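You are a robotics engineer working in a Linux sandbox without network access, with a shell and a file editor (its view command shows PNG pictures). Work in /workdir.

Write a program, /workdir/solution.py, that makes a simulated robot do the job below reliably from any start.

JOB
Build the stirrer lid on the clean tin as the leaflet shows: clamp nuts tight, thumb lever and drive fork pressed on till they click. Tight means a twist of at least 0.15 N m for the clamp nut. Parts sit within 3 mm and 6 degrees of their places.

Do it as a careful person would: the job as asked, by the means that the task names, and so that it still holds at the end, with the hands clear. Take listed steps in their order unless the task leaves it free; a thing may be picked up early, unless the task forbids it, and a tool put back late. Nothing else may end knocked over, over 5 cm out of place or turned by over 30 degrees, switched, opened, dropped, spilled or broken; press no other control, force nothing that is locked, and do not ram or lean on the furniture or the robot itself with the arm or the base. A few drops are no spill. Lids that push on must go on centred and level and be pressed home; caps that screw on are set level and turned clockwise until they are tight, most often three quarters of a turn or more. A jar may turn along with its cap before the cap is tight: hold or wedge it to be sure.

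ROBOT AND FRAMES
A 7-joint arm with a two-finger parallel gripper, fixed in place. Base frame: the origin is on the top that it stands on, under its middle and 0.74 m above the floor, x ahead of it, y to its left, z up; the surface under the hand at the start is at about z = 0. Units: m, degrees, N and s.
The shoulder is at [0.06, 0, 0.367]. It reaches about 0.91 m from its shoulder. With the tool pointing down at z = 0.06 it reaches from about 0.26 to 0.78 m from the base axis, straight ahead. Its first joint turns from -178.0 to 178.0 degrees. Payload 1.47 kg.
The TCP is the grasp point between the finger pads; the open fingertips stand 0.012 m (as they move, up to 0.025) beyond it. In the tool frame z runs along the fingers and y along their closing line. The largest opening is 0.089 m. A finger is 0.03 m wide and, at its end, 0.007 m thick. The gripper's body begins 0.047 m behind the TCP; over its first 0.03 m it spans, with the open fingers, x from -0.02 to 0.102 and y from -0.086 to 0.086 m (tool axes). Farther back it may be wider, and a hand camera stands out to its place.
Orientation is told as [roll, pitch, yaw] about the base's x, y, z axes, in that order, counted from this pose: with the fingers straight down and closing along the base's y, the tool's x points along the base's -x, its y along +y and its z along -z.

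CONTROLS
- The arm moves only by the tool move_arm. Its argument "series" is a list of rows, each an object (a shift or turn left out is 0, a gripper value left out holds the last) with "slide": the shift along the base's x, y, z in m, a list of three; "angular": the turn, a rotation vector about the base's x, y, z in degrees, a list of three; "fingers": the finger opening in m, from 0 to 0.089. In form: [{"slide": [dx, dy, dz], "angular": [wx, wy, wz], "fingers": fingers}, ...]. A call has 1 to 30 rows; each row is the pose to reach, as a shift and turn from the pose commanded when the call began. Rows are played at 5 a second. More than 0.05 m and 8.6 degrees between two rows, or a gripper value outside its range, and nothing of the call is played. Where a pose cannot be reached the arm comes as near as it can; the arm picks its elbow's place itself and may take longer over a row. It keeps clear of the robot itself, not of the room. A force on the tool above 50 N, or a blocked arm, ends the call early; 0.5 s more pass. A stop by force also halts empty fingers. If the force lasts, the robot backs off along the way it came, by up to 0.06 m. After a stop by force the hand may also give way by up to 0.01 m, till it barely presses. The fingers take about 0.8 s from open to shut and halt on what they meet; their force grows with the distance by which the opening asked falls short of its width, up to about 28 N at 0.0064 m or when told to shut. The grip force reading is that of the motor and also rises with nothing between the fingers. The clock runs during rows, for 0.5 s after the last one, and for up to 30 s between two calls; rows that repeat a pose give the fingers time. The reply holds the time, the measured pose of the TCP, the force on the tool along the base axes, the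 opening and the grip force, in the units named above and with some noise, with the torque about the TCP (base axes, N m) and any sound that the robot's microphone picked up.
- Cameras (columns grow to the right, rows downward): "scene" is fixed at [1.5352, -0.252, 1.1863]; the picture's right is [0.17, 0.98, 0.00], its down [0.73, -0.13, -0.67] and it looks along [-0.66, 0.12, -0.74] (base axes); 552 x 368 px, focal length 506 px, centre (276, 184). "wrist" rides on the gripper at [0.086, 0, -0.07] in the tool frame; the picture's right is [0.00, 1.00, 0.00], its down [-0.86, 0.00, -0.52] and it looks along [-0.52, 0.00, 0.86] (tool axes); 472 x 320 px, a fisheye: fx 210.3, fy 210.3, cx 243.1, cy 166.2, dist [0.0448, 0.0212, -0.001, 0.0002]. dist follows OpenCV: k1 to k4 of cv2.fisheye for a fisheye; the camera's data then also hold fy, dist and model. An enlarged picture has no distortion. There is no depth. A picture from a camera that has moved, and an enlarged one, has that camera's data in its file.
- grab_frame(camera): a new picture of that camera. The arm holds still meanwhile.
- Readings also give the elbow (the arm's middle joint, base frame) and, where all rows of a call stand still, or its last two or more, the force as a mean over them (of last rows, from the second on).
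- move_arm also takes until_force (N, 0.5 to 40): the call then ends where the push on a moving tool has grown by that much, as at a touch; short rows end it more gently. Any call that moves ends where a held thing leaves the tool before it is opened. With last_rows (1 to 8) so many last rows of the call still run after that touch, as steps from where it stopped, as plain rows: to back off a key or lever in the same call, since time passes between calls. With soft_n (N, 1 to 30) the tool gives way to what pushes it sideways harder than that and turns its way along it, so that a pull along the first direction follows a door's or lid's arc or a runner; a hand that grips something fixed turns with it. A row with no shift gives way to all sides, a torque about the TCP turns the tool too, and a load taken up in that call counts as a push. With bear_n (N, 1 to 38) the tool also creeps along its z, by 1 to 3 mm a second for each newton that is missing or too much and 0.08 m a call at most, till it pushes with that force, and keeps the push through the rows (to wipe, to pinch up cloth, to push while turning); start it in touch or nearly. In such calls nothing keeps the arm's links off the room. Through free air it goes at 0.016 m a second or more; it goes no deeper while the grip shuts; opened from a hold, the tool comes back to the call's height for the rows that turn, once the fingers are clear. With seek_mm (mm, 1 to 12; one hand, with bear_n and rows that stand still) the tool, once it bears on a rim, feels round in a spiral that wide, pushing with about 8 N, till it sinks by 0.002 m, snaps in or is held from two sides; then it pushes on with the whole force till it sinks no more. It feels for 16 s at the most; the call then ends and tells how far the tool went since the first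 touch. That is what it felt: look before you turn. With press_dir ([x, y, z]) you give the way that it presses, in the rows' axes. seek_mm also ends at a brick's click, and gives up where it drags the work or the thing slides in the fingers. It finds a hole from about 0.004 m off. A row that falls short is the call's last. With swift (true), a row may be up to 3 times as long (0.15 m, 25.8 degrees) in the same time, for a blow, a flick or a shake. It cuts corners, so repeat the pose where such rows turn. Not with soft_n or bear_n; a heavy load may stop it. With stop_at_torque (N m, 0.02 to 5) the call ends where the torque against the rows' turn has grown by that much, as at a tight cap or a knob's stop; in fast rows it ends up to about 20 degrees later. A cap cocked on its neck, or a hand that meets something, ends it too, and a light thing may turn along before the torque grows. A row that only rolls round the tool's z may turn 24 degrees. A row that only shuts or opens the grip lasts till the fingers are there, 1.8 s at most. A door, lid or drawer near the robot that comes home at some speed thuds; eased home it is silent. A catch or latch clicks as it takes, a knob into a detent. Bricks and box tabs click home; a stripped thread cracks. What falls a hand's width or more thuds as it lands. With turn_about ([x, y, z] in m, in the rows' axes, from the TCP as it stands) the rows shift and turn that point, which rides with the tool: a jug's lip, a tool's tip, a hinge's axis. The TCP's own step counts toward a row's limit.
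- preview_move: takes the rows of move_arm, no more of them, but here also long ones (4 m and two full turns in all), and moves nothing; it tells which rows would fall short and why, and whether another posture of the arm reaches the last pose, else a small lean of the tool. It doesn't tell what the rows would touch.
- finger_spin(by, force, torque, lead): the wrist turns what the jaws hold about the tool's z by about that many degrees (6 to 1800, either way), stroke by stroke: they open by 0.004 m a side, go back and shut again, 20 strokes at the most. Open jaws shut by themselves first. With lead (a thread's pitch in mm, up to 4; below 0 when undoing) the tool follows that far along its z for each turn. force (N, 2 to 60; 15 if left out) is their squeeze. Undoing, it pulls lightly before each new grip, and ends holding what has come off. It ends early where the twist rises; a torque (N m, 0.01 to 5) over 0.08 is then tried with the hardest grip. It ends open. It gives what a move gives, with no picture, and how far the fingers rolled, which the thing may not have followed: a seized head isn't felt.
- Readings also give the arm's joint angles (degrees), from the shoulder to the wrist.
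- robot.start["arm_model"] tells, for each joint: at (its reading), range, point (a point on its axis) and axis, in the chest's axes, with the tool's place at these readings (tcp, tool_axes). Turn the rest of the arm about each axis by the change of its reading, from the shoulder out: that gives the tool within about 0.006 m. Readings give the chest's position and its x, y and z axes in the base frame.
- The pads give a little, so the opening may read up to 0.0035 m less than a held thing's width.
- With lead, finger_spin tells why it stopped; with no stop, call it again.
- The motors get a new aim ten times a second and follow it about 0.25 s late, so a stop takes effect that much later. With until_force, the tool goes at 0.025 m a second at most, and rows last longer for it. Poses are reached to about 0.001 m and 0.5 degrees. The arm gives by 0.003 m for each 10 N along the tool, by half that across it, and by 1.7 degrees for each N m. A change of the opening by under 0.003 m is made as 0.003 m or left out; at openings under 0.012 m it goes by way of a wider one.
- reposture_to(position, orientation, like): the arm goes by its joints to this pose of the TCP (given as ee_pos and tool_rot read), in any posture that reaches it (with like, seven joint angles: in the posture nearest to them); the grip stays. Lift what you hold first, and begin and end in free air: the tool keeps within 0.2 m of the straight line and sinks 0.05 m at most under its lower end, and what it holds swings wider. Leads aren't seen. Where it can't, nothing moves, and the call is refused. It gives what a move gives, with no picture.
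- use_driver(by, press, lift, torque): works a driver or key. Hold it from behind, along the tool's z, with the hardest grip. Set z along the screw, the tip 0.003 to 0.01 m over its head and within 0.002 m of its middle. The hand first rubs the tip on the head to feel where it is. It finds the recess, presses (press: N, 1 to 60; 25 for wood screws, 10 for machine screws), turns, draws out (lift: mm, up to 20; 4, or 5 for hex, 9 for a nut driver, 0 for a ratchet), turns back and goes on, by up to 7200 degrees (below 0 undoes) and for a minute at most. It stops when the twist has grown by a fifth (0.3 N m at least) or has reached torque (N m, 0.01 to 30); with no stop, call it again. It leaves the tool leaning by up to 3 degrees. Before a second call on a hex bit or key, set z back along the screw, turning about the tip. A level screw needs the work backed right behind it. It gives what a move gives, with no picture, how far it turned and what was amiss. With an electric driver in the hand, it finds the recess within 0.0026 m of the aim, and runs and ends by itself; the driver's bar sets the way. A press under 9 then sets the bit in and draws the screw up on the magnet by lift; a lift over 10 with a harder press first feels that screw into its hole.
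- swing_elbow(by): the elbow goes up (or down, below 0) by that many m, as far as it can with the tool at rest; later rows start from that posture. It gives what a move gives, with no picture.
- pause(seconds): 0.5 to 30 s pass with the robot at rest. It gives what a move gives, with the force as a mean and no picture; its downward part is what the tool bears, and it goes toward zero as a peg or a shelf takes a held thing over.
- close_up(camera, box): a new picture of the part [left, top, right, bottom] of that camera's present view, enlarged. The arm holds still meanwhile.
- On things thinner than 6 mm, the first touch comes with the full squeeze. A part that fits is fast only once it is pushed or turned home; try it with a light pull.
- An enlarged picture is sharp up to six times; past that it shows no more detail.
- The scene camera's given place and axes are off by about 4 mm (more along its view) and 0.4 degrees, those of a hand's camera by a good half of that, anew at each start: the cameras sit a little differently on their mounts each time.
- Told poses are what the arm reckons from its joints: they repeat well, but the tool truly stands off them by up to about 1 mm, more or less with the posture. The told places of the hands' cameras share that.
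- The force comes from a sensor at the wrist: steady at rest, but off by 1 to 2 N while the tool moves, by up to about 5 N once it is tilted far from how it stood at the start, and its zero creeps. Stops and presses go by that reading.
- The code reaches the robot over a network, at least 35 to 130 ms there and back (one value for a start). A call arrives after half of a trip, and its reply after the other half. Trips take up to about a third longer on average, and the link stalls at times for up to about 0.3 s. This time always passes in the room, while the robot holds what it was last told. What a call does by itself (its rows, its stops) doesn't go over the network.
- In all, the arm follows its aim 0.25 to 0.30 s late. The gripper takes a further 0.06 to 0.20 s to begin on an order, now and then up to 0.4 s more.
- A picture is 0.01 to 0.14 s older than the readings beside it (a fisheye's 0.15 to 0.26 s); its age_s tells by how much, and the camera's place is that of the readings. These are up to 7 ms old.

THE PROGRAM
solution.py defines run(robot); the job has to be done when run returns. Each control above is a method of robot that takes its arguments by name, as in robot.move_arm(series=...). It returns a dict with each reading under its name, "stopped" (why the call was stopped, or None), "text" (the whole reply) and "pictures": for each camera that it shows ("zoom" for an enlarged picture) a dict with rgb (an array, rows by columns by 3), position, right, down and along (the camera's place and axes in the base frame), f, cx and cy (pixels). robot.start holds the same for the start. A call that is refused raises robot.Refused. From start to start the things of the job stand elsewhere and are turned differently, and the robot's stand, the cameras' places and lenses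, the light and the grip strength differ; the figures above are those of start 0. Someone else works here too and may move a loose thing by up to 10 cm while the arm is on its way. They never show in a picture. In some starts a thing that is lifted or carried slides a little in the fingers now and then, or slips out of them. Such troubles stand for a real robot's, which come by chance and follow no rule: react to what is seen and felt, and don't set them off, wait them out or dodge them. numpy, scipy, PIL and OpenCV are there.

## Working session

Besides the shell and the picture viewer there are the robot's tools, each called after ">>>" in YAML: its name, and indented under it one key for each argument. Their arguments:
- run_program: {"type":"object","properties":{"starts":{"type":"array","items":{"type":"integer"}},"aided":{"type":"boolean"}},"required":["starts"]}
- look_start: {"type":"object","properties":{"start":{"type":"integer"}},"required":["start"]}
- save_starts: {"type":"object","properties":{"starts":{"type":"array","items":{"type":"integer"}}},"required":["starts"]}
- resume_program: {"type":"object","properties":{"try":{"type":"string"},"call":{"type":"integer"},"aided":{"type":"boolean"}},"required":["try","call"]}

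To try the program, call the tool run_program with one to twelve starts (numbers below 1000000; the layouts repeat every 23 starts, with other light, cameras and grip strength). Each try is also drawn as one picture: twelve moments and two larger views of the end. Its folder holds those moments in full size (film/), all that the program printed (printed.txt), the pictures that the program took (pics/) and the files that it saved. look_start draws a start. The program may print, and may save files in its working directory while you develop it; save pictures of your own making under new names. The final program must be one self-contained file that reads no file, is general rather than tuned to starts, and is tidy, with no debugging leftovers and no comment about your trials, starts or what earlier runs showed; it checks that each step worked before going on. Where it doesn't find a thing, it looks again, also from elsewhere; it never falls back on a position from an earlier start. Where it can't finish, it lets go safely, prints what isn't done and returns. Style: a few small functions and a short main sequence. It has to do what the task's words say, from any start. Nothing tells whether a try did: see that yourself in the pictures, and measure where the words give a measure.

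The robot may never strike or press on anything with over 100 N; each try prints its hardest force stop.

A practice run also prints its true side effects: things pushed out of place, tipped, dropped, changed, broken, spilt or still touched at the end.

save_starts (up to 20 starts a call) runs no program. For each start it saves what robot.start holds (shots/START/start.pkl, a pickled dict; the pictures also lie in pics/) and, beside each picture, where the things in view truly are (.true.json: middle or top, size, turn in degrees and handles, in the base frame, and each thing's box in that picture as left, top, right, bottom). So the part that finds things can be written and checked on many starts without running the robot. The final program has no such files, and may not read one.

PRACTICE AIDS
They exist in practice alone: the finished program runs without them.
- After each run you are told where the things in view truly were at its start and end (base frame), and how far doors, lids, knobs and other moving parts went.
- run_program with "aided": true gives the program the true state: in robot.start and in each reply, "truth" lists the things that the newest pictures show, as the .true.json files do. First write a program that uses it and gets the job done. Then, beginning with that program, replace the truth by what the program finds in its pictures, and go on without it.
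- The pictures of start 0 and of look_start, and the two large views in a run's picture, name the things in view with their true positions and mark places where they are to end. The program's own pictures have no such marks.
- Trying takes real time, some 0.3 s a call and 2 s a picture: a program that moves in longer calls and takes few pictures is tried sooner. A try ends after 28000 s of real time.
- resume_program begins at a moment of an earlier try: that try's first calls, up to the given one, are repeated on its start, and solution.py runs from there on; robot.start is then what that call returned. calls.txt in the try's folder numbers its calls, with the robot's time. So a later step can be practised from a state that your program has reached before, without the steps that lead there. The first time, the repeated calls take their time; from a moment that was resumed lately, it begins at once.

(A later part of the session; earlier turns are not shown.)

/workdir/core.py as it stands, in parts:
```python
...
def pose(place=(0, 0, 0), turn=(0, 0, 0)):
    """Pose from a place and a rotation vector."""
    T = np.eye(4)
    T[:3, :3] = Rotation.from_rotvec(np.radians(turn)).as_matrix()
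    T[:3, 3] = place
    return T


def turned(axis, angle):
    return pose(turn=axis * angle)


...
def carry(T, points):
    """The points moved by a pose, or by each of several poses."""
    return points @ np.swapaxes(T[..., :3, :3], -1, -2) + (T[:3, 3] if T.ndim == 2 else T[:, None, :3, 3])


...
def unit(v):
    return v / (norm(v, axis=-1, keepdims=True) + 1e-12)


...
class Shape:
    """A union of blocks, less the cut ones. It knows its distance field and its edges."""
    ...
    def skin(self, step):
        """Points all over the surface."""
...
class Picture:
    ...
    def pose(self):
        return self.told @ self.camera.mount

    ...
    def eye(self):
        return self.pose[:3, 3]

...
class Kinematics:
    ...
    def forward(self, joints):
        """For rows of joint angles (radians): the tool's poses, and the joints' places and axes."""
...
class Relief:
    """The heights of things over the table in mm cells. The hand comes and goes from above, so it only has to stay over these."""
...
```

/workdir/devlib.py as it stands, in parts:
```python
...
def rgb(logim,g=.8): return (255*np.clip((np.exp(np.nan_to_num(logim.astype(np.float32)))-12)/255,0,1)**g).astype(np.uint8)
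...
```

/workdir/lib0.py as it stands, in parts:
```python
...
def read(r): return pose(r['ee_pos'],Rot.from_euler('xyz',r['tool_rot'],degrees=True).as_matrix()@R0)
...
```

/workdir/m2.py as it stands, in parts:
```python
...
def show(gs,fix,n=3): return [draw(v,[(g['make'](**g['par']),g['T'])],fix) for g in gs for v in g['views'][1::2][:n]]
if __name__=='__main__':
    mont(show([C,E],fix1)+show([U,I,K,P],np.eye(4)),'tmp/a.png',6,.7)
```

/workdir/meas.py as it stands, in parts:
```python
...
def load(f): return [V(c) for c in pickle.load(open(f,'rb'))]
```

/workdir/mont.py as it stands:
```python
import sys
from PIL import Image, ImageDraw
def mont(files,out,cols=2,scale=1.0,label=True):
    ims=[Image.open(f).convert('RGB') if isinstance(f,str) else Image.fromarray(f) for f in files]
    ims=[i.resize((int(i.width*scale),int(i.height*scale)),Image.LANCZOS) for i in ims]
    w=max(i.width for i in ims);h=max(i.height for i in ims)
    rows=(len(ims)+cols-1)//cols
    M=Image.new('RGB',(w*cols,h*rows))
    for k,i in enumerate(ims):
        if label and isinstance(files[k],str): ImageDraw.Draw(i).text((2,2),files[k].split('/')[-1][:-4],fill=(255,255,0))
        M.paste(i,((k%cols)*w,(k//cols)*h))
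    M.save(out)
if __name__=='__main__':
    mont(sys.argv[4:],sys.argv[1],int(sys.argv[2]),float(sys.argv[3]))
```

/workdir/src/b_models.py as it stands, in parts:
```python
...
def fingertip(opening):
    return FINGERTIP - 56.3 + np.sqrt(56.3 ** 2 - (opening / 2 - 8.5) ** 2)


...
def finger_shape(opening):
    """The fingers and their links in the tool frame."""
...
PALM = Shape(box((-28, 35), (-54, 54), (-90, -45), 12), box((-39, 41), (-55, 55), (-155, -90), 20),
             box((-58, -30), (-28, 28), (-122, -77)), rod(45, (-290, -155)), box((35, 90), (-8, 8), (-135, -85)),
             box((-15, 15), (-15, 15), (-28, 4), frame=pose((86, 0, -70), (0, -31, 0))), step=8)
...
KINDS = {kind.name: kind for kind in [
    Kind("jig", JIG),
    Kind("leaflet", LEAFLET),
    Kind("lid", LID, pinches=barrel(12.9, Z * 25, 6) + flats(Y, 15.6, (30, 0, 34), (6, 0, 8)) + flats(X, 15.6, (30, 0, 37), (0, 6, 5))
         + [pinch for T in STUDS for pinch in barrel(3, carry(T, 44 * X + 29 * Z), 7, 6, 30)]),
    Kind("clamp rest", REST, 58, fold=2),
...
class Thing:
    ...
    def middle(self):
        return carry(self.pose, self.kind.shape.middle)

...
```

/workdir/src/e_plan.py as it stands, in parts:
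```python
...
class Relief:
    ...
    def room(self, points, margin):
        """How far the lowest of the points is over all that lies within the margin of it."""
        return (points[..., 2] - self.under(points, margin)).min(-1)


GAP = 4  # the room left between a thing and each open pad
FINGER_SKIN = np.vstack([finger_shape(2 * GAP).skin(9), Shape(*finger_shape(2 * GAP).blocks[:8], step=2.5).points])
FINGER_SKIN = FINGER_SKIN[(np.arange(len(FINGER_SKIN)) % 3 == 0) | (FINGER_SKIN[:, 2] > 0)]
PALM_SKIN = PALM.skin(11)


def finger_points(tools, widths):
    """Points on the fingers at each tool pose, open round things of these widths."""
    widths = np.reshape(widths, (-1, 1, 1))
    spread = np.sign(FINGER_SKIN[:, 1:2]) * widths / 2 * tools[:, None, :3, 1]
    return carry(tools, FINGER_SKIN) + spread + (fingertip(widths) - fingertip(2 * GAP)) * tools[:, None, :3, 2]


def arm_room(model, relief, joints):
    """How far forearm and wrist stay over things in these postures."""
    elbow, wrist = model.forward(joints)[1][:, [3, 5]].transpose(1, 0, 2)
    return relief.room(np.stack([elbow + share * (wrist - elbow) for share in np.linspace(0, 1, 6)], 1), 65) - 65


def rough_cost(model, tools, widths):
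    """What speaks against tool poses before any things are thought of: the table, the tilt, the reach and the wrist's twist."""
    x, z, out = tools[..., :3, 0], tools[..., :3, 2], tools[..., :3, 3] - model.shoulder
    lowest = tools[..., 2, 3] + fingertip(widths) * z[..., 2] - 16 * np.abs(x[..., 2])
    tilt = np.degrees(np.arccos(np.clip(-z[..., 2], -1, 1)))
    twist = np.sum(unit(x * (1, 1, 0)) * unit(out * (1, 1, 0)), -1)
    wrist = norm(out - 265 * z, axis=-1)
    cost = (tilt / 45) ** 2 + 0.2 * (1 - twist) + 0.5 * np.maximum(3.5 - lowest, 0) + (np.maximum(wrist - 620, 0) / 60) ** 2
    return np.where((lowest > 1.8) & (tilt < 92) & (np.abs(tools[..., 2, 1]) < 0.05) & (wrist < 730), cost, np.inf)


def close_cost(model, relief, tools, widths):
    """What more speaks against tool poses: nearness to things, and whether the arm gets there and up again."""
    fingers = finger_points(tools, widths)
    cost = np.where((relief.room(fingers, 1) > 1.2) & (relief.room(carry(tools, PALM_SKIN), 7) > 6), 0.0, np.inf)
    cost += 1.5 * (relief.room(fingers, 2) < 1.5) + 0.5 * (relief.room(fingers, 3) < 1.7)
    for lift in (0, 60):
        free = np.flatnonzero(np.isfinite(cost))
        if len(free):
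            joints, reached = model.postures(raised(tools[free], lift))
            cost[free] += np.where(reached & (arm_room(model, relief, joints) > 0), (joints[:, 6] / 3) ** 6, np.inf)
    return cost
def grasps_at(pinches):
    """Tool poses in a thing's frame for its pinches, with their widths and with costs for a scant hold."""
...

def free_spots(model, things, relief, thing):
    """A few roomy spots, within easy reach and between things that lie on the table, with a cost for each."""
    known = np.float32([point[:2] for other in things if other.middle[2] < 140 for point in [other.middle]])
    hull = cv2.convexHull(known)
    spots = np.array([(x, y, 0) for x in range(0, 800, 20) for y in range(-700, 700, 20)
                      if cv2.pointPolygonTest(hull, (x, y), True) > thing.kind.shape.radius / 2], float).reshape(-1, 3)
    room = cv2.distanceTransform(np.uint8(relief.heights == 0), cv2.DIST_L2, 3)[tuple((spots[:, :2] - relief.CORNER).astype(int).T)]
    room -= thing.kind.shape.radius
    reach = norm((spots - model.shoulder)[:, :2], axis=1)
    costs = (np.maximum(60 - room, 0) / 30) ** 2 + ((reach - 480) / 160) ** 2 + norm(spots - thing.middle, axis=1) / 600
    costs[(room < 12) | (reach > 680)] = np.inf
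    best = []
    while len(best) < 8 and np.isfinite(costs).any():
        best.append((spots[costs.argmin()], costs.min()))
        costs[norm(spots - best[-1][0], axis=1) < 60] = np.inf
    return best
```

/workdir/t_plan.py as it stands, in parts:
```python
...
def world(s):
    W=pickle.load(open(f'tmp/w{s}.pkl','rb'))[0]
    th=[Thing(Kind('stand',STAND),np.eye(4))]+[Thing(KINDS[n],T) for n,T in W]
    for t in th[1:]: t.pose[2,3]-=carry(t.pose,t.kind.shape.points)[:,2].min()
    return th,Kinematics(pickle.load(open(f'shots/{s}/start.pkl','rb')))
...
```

```bash
cd /workdir && cat devlib.py t_over.py t_plan.py build.py py; cat dev_runs/over.py
```

```text
import pickle,json,glob,time,sys
import numpy as np
from mont import mont
def rgb(logim,g=.8): return (255*np.clip((np.exp(np.nan_to_num(logim.astype(np.float32)))-12)/255,0,1)**g).astype(np.uint8)
NAMES={'stirrer paddle':'paddle','stirrer lid':'lid','shaft seal':'seal','rim clamp':'clamp','pouring slide':'slide','lever spring':'spring','clamp nut':'nut','thumb lever':'lever','drive fork':'fork','clamp rest':'rest','leaflet':'leaflet'}
def truth(s):
    L=[]
    for f in sorted(glob.glob(f'/workdir/shots/{s}/pics/*.true.json')):
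        for t in json.load(open(f))['things']:
            if not any(t['centre']==u['centre'] for u in L): L.append(t)
    return [(NAMES.get(t['name'],t['name']),np.array(t['centre'])*1000,t['yaw']) for t in L]
import cv2
def load_over(s):
    import core
    mount=core.Camera()
    return [core.Picture(a[0].astype(np.float32),a[1],mount,*a[3:]) for a in pickle.load(open(f'/workdir/runs/008_start{s}/over.pkl','rb'))]
def draw(p,things,k=1,g=.8,col=(0,255,0)):
    import core
    im=cv2.resize(rgb(logs(p),g),None,fx=k,fy=k,interpolation=cv2.INTER_CUBIC)
    for t in things:
        P,_=core.seen_edges(t,p,things)
        for u in (p.project(core.carry(t.pose,P))+.5)*k-.5: cv2.circle(im,tuple(np.round(u*16).astype(int)),10,col,-1,cv2.LINE_AA,4)
    return im
def yaw(T): return np.degrees(np.arctan2(T[1,0],T[0,0]))

def logs(p):
    m,a,b=np.moveaxis(p.image,-1,0);G=m-(a-b)/3
    return np.dstack([G+a,G,G-b])
from devlib import *
from core import *
for s in map(int,sys.argv[1:]):
    P=load_over(s);things=[Thing(Kind('stand',STAND),np.eye(4))];tr=truth(s);out=[];t0=time.time();line=f'{s}: '
    P[0].camera.white+=np.nanmedian(P[2].image[300:,:,1:],(0,1))
    for name,kind in KINDS.items():
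        t=time.time()
        f=search(kind,P,things,[(100,-750,0),(980,650,0)],kind.count+1,kind.rests[:1])
        line+=f'{name} {time.time()-t:.0f}s'
        for k,th in enumerate(f):
            d=min([norm(c[:2]-th.middle[:2]) for n,c,y in tr if n==name.split()[-1]] or [-1])
            line+=(f' {th.score*100:.0f}'+(f'(d{d:.0f})' if d>3.5 else '') if k<kind.count else f' /{th.score*100:.0f}')
        line+='; '
        things+=f[:kind.count]
        if name=='jig':
            P[0].camera.white+=np.nanmedian(surroundings(things[1],25,P,things)[:,1:],0)
            fit(things[1],P,[],4,(20,20,.3,.1,.1,20),mount_spread=(2,2,2,.25,.25,.25));line+=''
    print(line,flush=True)

    pickle.dump(([(t.kind.name,t.pose) for t in things[1:]],P[0].camera.mount,P[0].camera.white),open(f'tmp/w{s}.pkl','wb'))
from devlib import *
from core import *
def world(s):
    W=pickle.load(open(f'tmp/w{s}.pkl','rb'))[0]
    th=[Thing(Kind('stand',STAND),np.eye(4))]+[Thing(KINDS[n],T) for n,T in W]
    for t in th[1:]: t.pose[2,3]-=carry(t.pose,t.kind.shape.points)[:,2].min()
    return th,Kinematics(pickle.load(open(f'shots/{s}/start.pkl','rb')))
G={}
def desc(r,A):
    if r is None: return 'None'
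    c,g,w,e=r;t=lambda T:round(np.degrees(np.arccos(-T[2,2]))*np.sign(T[2,0]+1e-9))
    return f'c{c:.1f} w{w:.0f} t{t(A@g)}/{t(e@g)}'
for s in map(int,sys.argv[1:]):
    th,model=world(s);jig=th[1].pose;lid=raised(jig,122);line=f'{s}: '
    steps=[('paddle',raised(jig,12)),('lid',lid),('seal',raised(lid,32.5))]+[('clamp',lid@T@pose((44,0,14))) for T in STUDS]+[('nut',lid@T@pose((44,0,26))) for T in STUDS]+[('slide',lid@pose((-45.6,0,20))),('spring',lid@pose((61.9,0,24))),('lever',lid@pose((30,0,44))),('fork',raised(lid,62))]
    done=[]
    for n,goal in steps:
        t0=time.time();k=KINDS[n];t=[t for t in th if t.kind is k and t not in done][0]
        if n not in G:G[n]=grasps_at(k.pinches)
        R=Relief(th),Relief([o for o in th if o is not t])
        ends=np.array([goal@turned(Z,360*i/k.fold) for i in range(k.fold)])
        r=None if n=='nut' else best_move(model,R,G[n],t.pose,ends,np.zeros(len(ends)))
        line+=f'{n} '
        if r is None:
            sp=free_spots(model,th,R[1],t);rest=k.rests[-1] if n in('nut','fork') else k.rests[0]
            E=[(pose(p,Z*a)@rest,c) for p,c in sp for a in range(0,360,20)]
            r=best_move(model,R,G[n],t.pose,np.array([e for e,c in E]),[c for e,c in E]);line+='STAGE '+desc(r,t.pose)+' '
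            if r is None:
                E=[(pose(p,Z*a)@k.rests[0],c) for p,c in sp for a in range(0,360,20)]
                r=best_move(model,R,G[n],t.pose,np.array([e for e,c in E]),[c for e,c in E]);line+='HAUL '+desc(r,t.pose)+' ';r=None
            if r is not None:
                t.pose=r[3];r=best_move(model,(Relief(th),R[1]),G[n],t.pose,ends,np.zeros(len(ends)))
        line+=desc(r,t.pose)+f' {time.time()-t0:.0f}s; ';t.pose=goal;done.append(t)
    print(line,flush=True)
import sys,glob
s=''.join(open(f).read() for f in sorted(glob.glob('/workdir/src/*.py')))
open('/workdir/core.py','w').write(s)
if len(sys.argv)>1: s+='\n\n'+''.join(open(f'/workdir/dev_runs/{n}.py').read() for n in sys.argv[1:])
open('/workdir/solution.py','w').write(s)
#!/bin/bash
cd /workdir; PYTHONPATH=$PYTHONPATH:/workdir OMP_NUM_THREADS=1 OPENBLAS_NUM_THREADS=1 exec python "$@"
import pickle,time
def run(robot):
    a=Arm(robot);L=[]
    T=a.pose.copy();T[2,3]=450;a.line(T)
    for az in (56,28,0,-28,-56):
        T=pose((60,0,0))@turned(Z,az)@pose((460,0,530))@turned(Y,-18)@turned(Z,180)@DOWN
        q,ok=a.model.postures(T)
        a.swing(T,q[0]);a.wait()
        p=a.photo((-.62,-.88),(.62,.42),780);L.append((p.args[0].astype(np.float16),)+p.args[1:])
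    print(np.degrees(q).round(),ok)
    pickle.dump(L,open('over.pkl','wb'))
    if abs(robot.start['ee_pos'][0]-X1)<1e-3 and abs(robot.start['ee_pos'][1]-Y1)<1e-3:
        C=pose((600,-325,400));z=unit(np.array([495,-430,190.])-C[:3,3]);x=unit(np.cross(z,Z));C[:3,:3]=np.c_[x,np.cross(z,x),z]
        T=C@turned(X,-15)@inv(CAMERA);q,ok=a.model.postures(T);print(np.degrees(q).round(),ok,T[:3,3])
        if ok[0]:
            a.swing(T,q[0]);a.wait();p=a.photo((-.5,-.7),(.5,.15),1200);pickle.dump(p.args,open('leaf.pkl','wb'))
X1,Y1=0.2209,0.3457
```

View /workdir/start0/pics/000_scene.png

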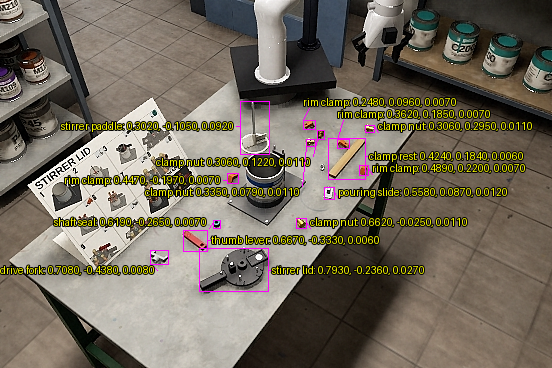

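```bash
cd /workdir && ls runs runs/00*/ tmp | head -150; cat tmp/t.py
```

```text
runs:
002_start0
003_start2
004_start2
005_start1
005_start6
006_start1
006_start6
007_start10
008_start0
008_start1
008_start10
008_start11
008_start2
008_start3
008_start4
008_start5
008_start6
008_start7
008_start8
008_start9

runs/002_start0/:
calls.txt
film
film.png
pics
printed.txt
solution.py

runs/003_start2/:
calls.txt
film
film.png
log.pkl
pics
printed.txt
solution.py

runs/004_start2/:
calls.txt
film
film.png
log.pkl
pics
printed.txt
solution.py

runs/005_start1/:
calls.txt
film
film.png
log.pkl
pics
printed.txt
solution.py

runs/005_start6/:
calls.txt
film
film.png
log.pkl
pics
printed.txt
solution.py

runs/006_start1/:
calls.txt
film
film.png
log.pkl
pics
printed.txt
solution.py

runs/006_start6/:
calls.txt
film
film.png
log.pkl
pics
printed.txt
solution.py

runs/007_start10/:
calls.txt
film
film.png
over.pkl
pics
printed.txt
solution.py

runs/008_start0/:
calls.txt
film
film.png
over.pkl
pics
printed.txt
solution.py

runs/008_start1/:
calls.txt
film
film.png
leaf.pkl
over.pkl
pics
printed.txt
solution.py

runs/008_start10/:
calls.txt
film
film.png
over.pkl
pics
printed.txt
solution.py

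runs/008_start11/:
calls.txt
film
film.png
over.pkl
pics
printed.txt
solution.py

runs/008_start2/:
calls.txt
film
film.png
over.pkl
pics
printed.txt
solution.py

runs/008_start3/:
calls.txt
film
film.png
over.pkl
pics
printed.txt
solution.py

runs/008_start4/:
calls.txt
import sys;sys.argv=sys.argv[:1]
from t_plan import *
def why(model,R,A,G,sel=-1):
    poses,widths,costs=G;c=costs+rough_cost(model,A@poses,widths);ok=np.isfinite(c);T=A@poses[ok];w=widths[ok];c=c[ok]
    tilt=np.round(np.degrees(np.arccos(-T[:,2,2]))*np.sign(T[:,2,0]+1e-9));lean=np.sign(np.round((poses[ok])[:,2,2],2))
    f=R.room(finger_points(T,w),1)>1.2;p=R.room(carry(T,PALM_SKIN),7)>6
    out=''
    for key in sorted(set(zip(lean,tilt))):
        m=(lean==key[0])&(tilt==key[1]);
        if key[0]!=sel or not (f&p&m).any() or abs(key[1])<18:continue
        i=np.flatnonzero(f&p&m)[:200];q,r=model.postures(T[i]);r2=model.postures(raised(T[i],60))[1];out+=f'{key[1]:.0f}:{len(i)},{r.sum()},{(r&r2).sum()},{(r&(arm_room(model,R,q)>0)).sum()} '
        if not r.any():out+=str(np.degrees(q[0]).round().astype(int).tolist()).replace(' ','')+' '
    print(out)
for s,n in [(1,'nut'),(6,'nut'),(8,'lid'),(7,'fork')]:
    th,model=world(s);th=[t for t in th if t.kind.name!='paddle'];R=Relief(th);G=grasps_at(KINDS[n].pinches)
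    for t in th:
        if t.kind.name==n: print(n,t.middle.round(),t.pose[:3,2].round(2));why(model,R,t.pose,G);(n=='fork') and why(model,R,t.pose,G,1)
```

```bash
cd /workdir && ls tmp; cat shots/0/pics/*scene*.true.json | head -c 3000; ./py -c "
from devlib import *
a=pickle.load(open('runs/008_start1/leaf.pkl','rb'))
cv2.imwrite('tmp/leaf.png',rgb(a[0])[...,::-1])
"
```

```text
a.png
a.txt
b.png
b.txt
leaf.png
m1.pkl
o.png
o0.png
o1.png
o10.png
o11.png
o2.png
o3.png
o4.png
o5.png
o6.png
o7.png
o8.png
o9.png
s1.pkl
s6.pkl
t.py
t1.pkl
t6.pkl
w0.pkl
w1.pkl
w10.pkl
w11.pkl
w2.pkl
w3.pkl
w4.pkl
w5.pkl
w6.pkl
w7.pkl
w8.pkl
w9.pkl
{"time_s": 0.0, "things": [{"name": "stirrer paddle", "centre": [0.302, -0.105, 0.092], "size": [0.098, 0.098, 0.183], "yaw": 107.0, "tilt": 0, "foot_top_z": [0.0, 0.183], "box": [240, 101, 269, 154]}, {"name": "stirrer lid", "centre": [0.793, -0.236, 0.027], "size": [0.197, 0.116, 0.053], "yaw": -69.0, "tilt": 0, "foot_top_z": [0.0, 0.053], "box": [199, 248, 268, 291]}, {"name": "shaft seal", "centre": [0.619, -0.265, 0.007], "size": [0.02, 0.019, 0.014], "yaw": 160.0, "tilt": 0, "foot_top_z": [0.0, 0.014], "box": [213, 220, 220, 228]}, {"name": "rim clamp", "centre": [0.489, 0.22, 0.007], "size": [0.031, 0.016, 0.024], "yaw": -33.0, "tilt": 26, "foot_top_z": [-0.011, 0.024], "box": [359, 165, 368, 175]}, {"name": "rim clamp", "centre": [0.447, -0.197, 0.007], "size": [0.031, 0.016, 0.024], "yaw": -43.0, "tilt": 26, "foot_top_z": [-0.011, 0.024], "box": [227, 173, 238, 183]}, {"name": "rim clamp", "centre": [0.362, 0.185, 0.007], "size": [0.031, 0.016, 0.024], "yaw": -123.0, "tilt": 26, "foot_top_z": [-0.011, 0.024], "box": [337, 139, 349, 148]}, {"name": "rim clamp", "centre": [0.248, 0.096, 0.007], "size": [0.031, 0.016, 0.024], "yaw": 96.0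, "tilt": 26, "foot_top_z": [-0.011, 0.024], "box": [303, 120, 315, 129]}, {"name": "pouring slide", "centre": [0.558, 0.087, 0.012], "size": [0.042, 0.025, 0.024], "yaw": 157.0, "tilt": 0, "foot_top_z": [0.0, 0.024], "box": [324, 187, 334, 199]}, {"name": "lever spring", "centre": [0.457, 0.092, 0.009], "size": [0.014, 0.014, 0.018], "yaw": 18.0, "tilt": 0, "foot_top_z": [0.0, 0.018]}, {"name": "clamp nut", "centre": [0.662, -0.025, 0.011], "size": [0.022, 0.022, 0.028], "yaw": -159.0, "tilt": 90, "foot_top_z": [0.0, 0.022], "box": [296, 218, 306, 228]}, {"name": "clamp nut", "centre": [0.306, 0.122, 0.011], "size": [0.022, 0.022, 0.028], "yaw": -26.0, "tilt": 90, "foot_top_z": [0.0, 0.022], "box": [317, 130, 324, 139]}, {"name": "clamp nut", "centre": [0.335, 0.079, 0.011], "size": [0.022, 0.022, 0.028], "yaw": 85.0, "tilt": 90, "foot_top_z": [0.0, 0.022], "box": [306, 139, 315, 146]}, {"name": "clamp nut", "centre": [0.306, 0.295, 0.011], "size": [0.022, 0.022, 0.028], "yaw": 63.0, "tilt": 90, "foot_top_z": [0.0, 0.022], "box": [365, 125, 374, 132]}, {"name": "thumb lever", "centre": [0.667, -0.333, 0.006], "size": [0.082, 0.018, 0.012], "yaw": -140.0, "tilt": 0, "foot_top_z": [0.0, 0.012], "box": [183, 230, 207, 251]}, {"name": "drive fork", "centre": [0.708, -0.438, 0.008], "size": [0.048, 0.017, 0.03], "yaw": -127.0, "tilt": 100, "foot_top_z": [-0.003, 0.019], "box": [150, 250, 168, 264]}, {"name": "clamp rest", "centre": [0.424, 0.184, 0.006], "size": [0.2, 0.027, 0.012], "yaw": 135.0, "tilt": 0, "foot_top_z": [0.0, 0.012], "box": [328, 138, 365, 179]}]}
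```

View /workdir/tmp/leaf.png

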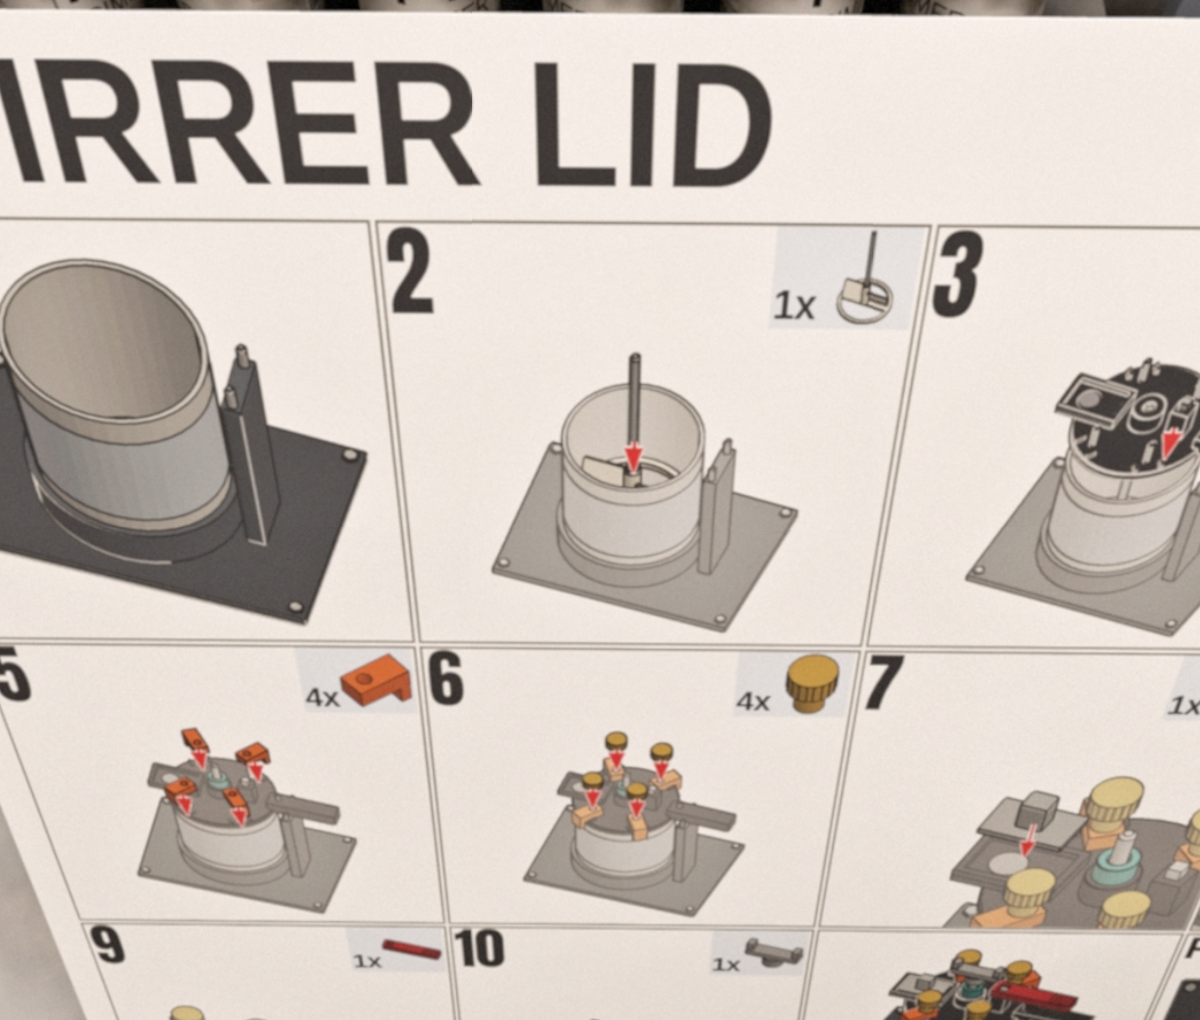

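```bash
cd /workdir && python - <<'E'
s=open('src/e_plan.py').read()
a=s.index('GAP = 4')
s=s[:a]+'''GAP = 4  # the room left between a thing and each open pad
FINGER_SKIN = np.vstack([finger_shape(2 * GAP).skin(9), Shape(*finger_shape(2 * GAP).blocks[:8], step=2.5).points])
FINGER_SKIN = FINGER_SKIN[(np.arange(len(FINGER_SKIN)) % 3 == 0) | (FINGER_SKIN[:, 2] > 0)]
PALM_SKIN = PALM.skin(11)
PALM_PROFILE = cv2.convexHull(np.float32(PALM_SKIN[:, ::2].copy()))[:, 0]


def finger_points(tools, widths):
    """Points on the fingers at each tool pose, open round things of these widths."""
    widths = np.reshape(widths, (-1, 1, 1))
    spread = np.sign(FINGER_SKIN[:, 1:2]) * widths / 2 * tools[:, None, :3, 1]
    return carry(tools, FINGER_SKIN) + spread + (fingertip(widths) - fingertip(2 * GAP)) * tools[:, None, :3, 2]


def hand_room(relief, tools, widths, margin=14):
    """How far the hand stays over all that is near it."""
    return np.minimum(relief.room(finger_points(tools, widths), margin), relief.room(carry(tools, PALM_SKIN), margin))


def arm_room(model, relief, joints):
    """How far forearm and wrist stay over things in these postures."""
    elbow, wrist = model.forward(joints)[1][:, [3, 5]].transpose(1, 0, 2)
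    return relief.room(np.stack([elbow + share * (wrist - elbow) for share in np.linspace(0, 1, 6)], 1), 65) - 65


def rough_cost(model, tools, widths):
    """What speaks against tool poses before any things are thought of: the table, the tilt, the reach and the wrist's twist."""
    x, z, out = tools[:, :3, 0], tools[:, :3, 2], tools[:, :3, 3] - model.shoulder
    tips = tools[:, 2, 3] + fingertip(widths) * z[:, 2] - 16 * np.abs(x[:, 2])
    palm = tools[:, 2, 3] + (tools[:, 2, :3:2] @ PALM_PROFILE.T).min(1)
    tilt = np.degrees(np.arccos(np.clip(-z[:, 2], -1, 1)))
    twist = np.sum(unit(x * (1, 1, 0)) * unit(out * (1, 1, 0)), 1)
    wrist = norm(out - 265 * z, axis=1)
    cost = (tilt / 45) ** 2 + 0.2 * (1 - twist) + 0.5 * np.maximum(3.5 - tips, 0) + (np.maximum(wrist - 620, 0) / 60) ** 2
    return np.where((tips > 1.8) & (palm > 6) & (tilt < 92) & (np.abs(tools[:, 2, 1]) < 0.05) & (wrist < 730), cost, np.inf)


def close_cost(model, relief, tools, widths, known):
    """What more speaks against tool poses: nearness to things, and whether the arm gets there and up again."""
    fingers = finger_points(tools, widths)
    cost = np.where(relief.room(fingers, 1) > 1.2, 1.5 * (relief.room(fingers, 2) < 1.5) + 0.5 * (relief.room(fingers, 3) < 1.7), np.inf)
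    free = np.flatnonzero(np.isfinite(cost))
    cost[free[relief.room(carry(tools[free], PALM_SKIN), 7) < 6]] = np.inf
    free = np.flatnonzero(np.isfinite(cost))
    keys = [np.round(T[:3] * (20, 20, 20, 0.1)).astype(int).tobytes() for T in tools[free]]  # like poses are solved once
    fresh = {key: index for key, index in zip(keys, free) if key not in known}
    if fresh:
        low, width = tools[list(fresh.values())], widths[list(fresh.values())]
        high = low.copy()
        high[:, 2, 3] += np.maximum(60, 45 - hand_room(relief, low, width))
        joints, reached = model.postures(np.vstack([low, high]))
        strain = np.where(reached & (arm_room(model, relief, joints) > 0), (joints[:, 6] / 3) ** 6, np.inf)
        known.update(zip(fresh, strain.reshape(2, -1).sum(0)))
    cost[free] += [known[key] for key in keys]
    return cost


@lru_cache(None)
def grasps_of(kind):
    """Tool poses in a thing's frame for its pinches, with their widths and with costs for a scant hold."""
    poses, widths, costs = [], [], []
    offsets = np.array([(x, 0, depth) for x in range(-12, 13, 3) for depth in (-1, 0, 1, 2, 3, 4, 5, 6.5, 8, 10, 12, 15, 18)])
    for (axis, width, face, cost), sign, angle in itertools.product(kind.pinches, (1, -1), np.arange(0, 360, 6.5)):
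        y = sign * axis
        z = carry(turned(y, (angle + 182) % 364 - 182), unit(np.cross(np.cross(y, -Z if abs(y[2]) < 0.9 else X), y)))
        R = np.c_[np.cross(y, z), y, z]
        on_pad = ((face - face.mean(0)) @ R)[None] + offsets[:, None] * (1, 1, -1)
        held = np.clip(np.minimum(np.minimum(16 - np.abs(on_pad[..., 0]), -on_pad[..., 2]), 38 + on_pad[..., 2]) / 1.5, 0, 1).mean(1)
        good = held > 0.36
        T = np.tile(np.eye(4), (good.sum(), 1, 1))
        T[:, :3, :3], T[:, :3, 3] = R, face.mean(0) - (offsets[good] * (1, 1, -1) + Z * fingertip(width)) @ R.T
        poses.append(T)
        widths.append(np.full(len(T), width))
        costs.append((cost + 4 * (1 - held) ** 2 + (offsets[:, 0] / 16) ** 2 + offsets[:, 2] / 100)[good])
    return tuple(map(np.concatenate, (poses, widths, costs)))


def best_move(model, reliefs, grasps, start, ends, end_costs):
    """The best grasp with which a thing can be taken at its pose and left at one of the ends: cost, grasp, width and end."""
    poses, widths, costs = grasps
    first = costs + rough_cost(model, start @ poses, widths)
    poses, widths, first = (a[np.isfinite(first)] for a in (poses, widths, first))
    second = np.array([cost + rough_cost(model, end @ poses, widths) for end, cost in zip(ends, end_costs)])
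    second = second.reshape(len(ends), len(poses)).T
    first_known, second_known, postures = np.zeros(first.shape, bool), np.zeros(second.shape, bool), ({}, {})
    for _ in range(150 if second.size else 0):
        total = first + second.min(1)
        top = np.argsort(total)[:min(400, np.isfinite(total).sum())]
        if not len(top):
            break
        if not first_known[top[0]]:
            fresh = top[~first_known[top]]
            first[fresh] += close_cost(model, reliefs[0], start @ poses[fresh], widths[fresh], postures[0])
            first_known[fresh] = True
            continue
        if second_known[top[0], end := second[top[0]].argmin()]:
            return total[top[0]], poses[top[0]], widths[top[0]], ends[end]
        top = top[first_known[top]]
        total = np.where(second_known[top], np.inf, first[top, None] + second[top])
        g, e = np.unravel_index(np.argsort(total, None)[:min(500, np.isfinite(total).sum())], total.shape)
        second[top[g], e] += close_cost(model, reliefs[1], ends[e] @ poses[top[g]], widths[top[g]], postures[1])
        second_known[top[g], e] = True
    return None


'''+s[s.index('def free_spots'):]
open('src/e_plan.py','w').write(s)
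s=open('t_plan.py').read().replace('grasps_at(k.pinches)','grasps_of(k)')
open('t_plan.py','w').write(s)
E
python build.py; (./py t_plan.py 0 1 2 3 4 5 > tmp/a.txt 2>&1 & ./py t_plan.py 6 7 8 9 10 11 > tmp/b.txt 2>&1; wait); cat tmp/a.txt tmp/b.txt | sed 's/paddle[^;]*; //; s/seal[^;]*; //; s/clamp c[^;]*; //g; s/slide c[^;]*; //; s/spring c[^;]*; //; s/ w[0-9]*//g'
```

```text
0: lid c2.1 t-32/-33 1s; clamp STAGE c3.2 t-33/-33 c0.9 t20/-7 1s; nut STAGE c8.2 t-18/72 c0.1 t0/0 1s; nut STAGE None HAUL c1.0 t-7/-8 None 1s; nut STAGE c3.7 t-25/65 c0.1 t0/0 1s; nut STAGE None HAUL c1.1 t-1/-1 None 1s; lever c2.4 t7/6 0s; fork c4.9 t36/-65 0s; 
1: lid c0.3 t6/6 0s; nut STAGE c4.1 t-25/65 c0.1 t0/0 1s; nut STAGE None HAUL c0.8 t-1/-1 None 1s; nut STAGE None HAUL c0.8 t12/12 None 1s; nut STAGE None HAUL c0.8 t1/1 None 1s; lever c2.5 t0/0 0s; fork STAGE None HAUL c4.1 t23/23 None 0s; 
2: lid c8.4 t33/32 1s; nut STAGE c3.6 t-38/52 c0.1 t0/0 1s; nut STAGE c4.8 t-25/65 c0.1 t0/0 1s; nut STAGE None HAUL c0.7 t-7/-8 None 1s; nut STAGE c7.5 t-18/72 c0.1 t0/0 1s; lever c2.9 t19/19 0s; fork STAGE None HAUL None None 0s; 
3: lid c0.9 t-13/-13 1s; nut STAGE c3.6 t-38/52 c0.1 t0/0 1s; nut STAGE c3.4 t-25/65 c0.1 t0/0 1s; nut STAGE c3.6 t-25/65 c0.1 t0/0 1s; nut STAGE c3.2 t-25/65 c0.1 t0/0 1s; lever c1.8 t0/0 0s; fork c6.1 t-16/85 0s; 
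4: lid c1.2 t-20/-20 1s; nut STAGE c6.6 t-32/59 c0.1 t0/0 1s; nut STAGE c3.3 t-25/65 c0.1 t0/0 1s; nut STAGE None HAUL c1.2 t27/27 None 1s; nut STAGE None HAUL c0.3 t1/1 None 1s; lever c1.8 t-6/-6 0s; fork STAGE None HAUL c7.6 t62/62 None 1s; 
5: lid c4.3 t26/26 2s; nut STAGE c4.2 t-32/59 c0.1 t0/0 1s; nut STAGE None HAUL c0.8 t-8/-8 None 1s; nut STAGE c3.5 t-38/52 c0.1 t0/0 1s; nut STAGE c3.6 t-38/52 c0.1 t0/0 1s; lever c1.9 t0/0 0s; fork STAGE None HAUL c1.8 t3/3 None 1s; 
6: lid c2.0 t26/26 1s; clamp STAGE c2.0 t7/7 None 1s; nut STAGE c7.2 t-19/72 c0.1 t0/0 1s; nut STAGE None HAUL c0.4 t-1/-1 None 1s; nut STAGE None HAUL c0.2 t-1/-1 None 1s; nut STAGE c3.4 t-38/52 c0.1 t0/0 1s; lever c3.1 t-6/-7 0s; fork c5.6 t22/-78 0s; 
7: lid c3.5 t26/26 1s; nut STAGE c3.4 t-25/65 c0.1 t0/0 1s; nut STAGE c3.6 t-25/65 c0.1 t0/0 1s; nut STAGE None HAUL None None 0s; nut STAGE None HAUL c0.7 t-1/-1 None 1s; lever c1.3 t7/7 0s; fork STAGE None HAUL None None 0s; 
8: lid c4.0 t-39/-39 1s; nut STAGE c3.8 t-38/52 c0.1 t0/0 1s; nut STAGE c3.5 t-38/52 c0.1 t0/0 1s; nut STAGE c3.4 t-38/52 c0.1 t0/0 1s; nut STAGE None HAUL c0.5 t8/8 None 1s; lever c0.3 t0/0 0s; fork c9.5 t-9/91 0s; 
9: lid c1.3 t26/26 0s; nut STAGE c4.2 t-45/46 c0.1 t0/0 1s; nut STAGE c4.2 t-25/65 c0.1 t0/0 1s; nut STAGE None HAUL c0.7 t-1/-1 None 1s; nut STAGE None HAUL c0.3 t-1/-1 None 1s; lever c0.4 t0/0 1s; fork c5.0 t22/-78 0s; 
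10: lid c0.2 t-7/-6 1s; nut STAGE c3.0 t-25/65 c0.1 t0/0 1s; nut STAGE c5.9 t-25/65 c0.1 t0/0 1s; nut STAGE None HAUL c1.7 t14/14 None 1s; nut STAGE c4.4 t-25/65 c0.1 t0/0 1s; lever c0.9 t0/0 0s; fork c4.9 t16/-84 1s; 
11: lid c2.4 t26/26 1s; nut STAGE None HAUL c2.9 t-33/-34 None 1s; nut STAGE c4.1 t-38/52 c0.1 t0/0 1s; nut STAGE c3.6 t-25/65 c0.1 t0/0 1s; nut STAGE None HAUL c0.9 t-14/-14 None 1s; lever c0.3 t0/0 0s; fork STAGE None HAUL c1.5 t3/3 None 1s; 
```

```bash
cd /workdir && cat > tmp/t.py <<'E'
import sys;sys.argv=sys.argv[:1]
from t_plan import *
def why(model,R,A,G):
    poses,widths,costs=G;c=costs+rough_cost(model,A@poses,widths);ok=np.isfinite(c);T=A@poses[ok];w=widths[ok];c=c[ok]
    tilt=np.round(np.degrees(np.arccos(-T[:,2,2]))*np.sign(T[:,2,0]+1e-9));lean=np.sign(np.sum(T[:,:2,2]*T[:,:2,3],1))
    f=R.room(finger_points(T,w),1)>1.2;p=R.room(carry(T,PALM_SKIN),7)>6
    out=''
    for key in sorted(set(zip(w,lean,tilt))):
        m=(lean==key[1])&(tilt==key[2])&(w==key[0])
        out+=f'w{key[0]:.0f}{"io"[int(key[1]>0)]}{key[2]:.0f}:{m.sum()},{(m&f).sum()},{(m&f&p).sum()}'
        if (f&p&m).any():
            i=np.flatnonzero(f&p&m)[:50];q,r=model.postures(T[i]);hi=T[i].copy();hi[:,2,3]+=np.maximum(60,45-hand_room(R,T[i],w[i]));r2=model.postures(hi)[1];out+=f',{r.sum()},{(r&r2).sum()},{(r&(arm_room(model,R,q)>0)).sum()}'
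            if not r.any():out+=str(np.degrees(q[0]).round().astype(int).tolist()).replace(' ','')
        out+=' '
    print(out)
if __name__=='__main__':
  for s,n,k in [(2,'fork',0),(7,'fork',0),(7,'nut',2)]:
    th,model=world(s);t=[t for t in th if t.kind.name==n][k];th=[o for o in th if o is t or o.kind.name in('stand','jig','leaflet','clamp rest','fork','lever','slide','spring')];R=Relief(th);G=grasps_of(KINDS[n])
    print(n,t.middle.round(),t.pose[:3,2].round(2));why(model,R,t.pose,G)
E
./py tmp/t.py; ./py -c "
from devlib import *
import cv2
ims=[cv2.imread(f'shots/{s}/pics/'+[f for f in __import__('os').listdir(f'shots/{s}/pics') if f.endswith('scene.png')][0]) for s in (2,7)]
cv2.imwrite('tmp/a.png',cv2.resize(np.hstack(ims),None,fx=1.5,fy=1.5,interpolation=cv2.INTER_CUBIC))"
```

```text
fork [ 628. -116.    8.] [ 0.34  0.92 -0.18]
w48i-42:4,0,0 w48i-36:4,0,0 w48i-29:7,0,0 w48i-23:10,0,0 w48i-16:16,0,0 w48i-10:27,0,0 w48i-3:45,1,1,1,1,1 w48i3:45,0,0 w48i10:27,0,0 w48i16:16,0,0 w48i23:10,0,0 w48i29:7,0,0 w48i36:4,0,0 w48i42:4,0,0 w48i49:3,0,0 w48i55:2,0,0 w48i62:3,0,0 w48o-42:4,0,0 w48o-36:4,0,0 w48o-29:7,0,0 w48o-23:10,0,0 w48o-16:15,0,0 w48o-10:26,0,0 w48o-3:43,0,0 w48o3:43,0,0 w48o10:26,0,0 w48o16:15,0,0 w48o23:10,0,0 w48o29:7,0,0 w48o36:4,0,0 w48o42:4,0,0 w48o49:3,0,0 w48o55:3,0,0 w48o62:4,0,0 
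fork [ 757. -427.    8.] [-0.95  0.27 -0.18]
w48o-42:4,0,0 w48o-35:4,0,0 w48o-29:7,0,0 w48o-22:10,9,0 w48o22:10,10,10,0,0,0[-35,95,12,36,-5,46,-19] w48o29:7,4,4,0,0,0[-38,90,16,36,-7,33,-21] w48o35:4,0,0 w48o42:4,0,0 w48o48:3,0,0 w48o55:2,0,0 w48o61:3,0,0 
nut [468. -39.  11.] [-0.98 -0.17 -0.  ]
w22i-46:1,0,0 w22i-40:19,0,0 w22i-33:22,0,0 w22i-27:22,0,0 w22i-20:28,0,0 w22i-14:41,8,0 w22i-7:53,32,0 w22i-1:63,53,28,28,28,28 w22i1:63,53,35,35,35,35 w22i7:53,32,0 w22i14:41,8,0 w22i20:28,0,0 w22i27:22,0,0 w22i33:22,0,0 w22i40:19,0,0 w22i46:16,0,0 w22i53:16,0,0 w22i59:17,0,0 w22i66:14,0,0 w22o-45:13,13,13,13,0,13 w22o-38:19,19,19,0,0,0[-19,48,0,156,-21,-59,167] w22o-32:22,22,22,0,0,0[-17,41,0,156,-19,-47,169] w22o-25:24,24,24,24,0,24 w22o-19:33,33,33,33,33,33 w22o-12:46,46,46,46,46,46 w22o-6:57,53,53,50,50,50 w22o6:57,53,47,47,47,47 w22o12:46,46,46,46,46,46 w22o19:33,33,33,33,33,33 w22o25:24,24,24,24,24,24 w22o32:22,22,22,22,22,22 w22o38:19,19,19,19,19,19 w22o45:18,18,18,18,18,18 w22o51:16,16,16,16,16,16 w22o58:17,17,12,0,0,0[-24,68,0,148,-28,-89,-19] w22o64:18,18,0 
```

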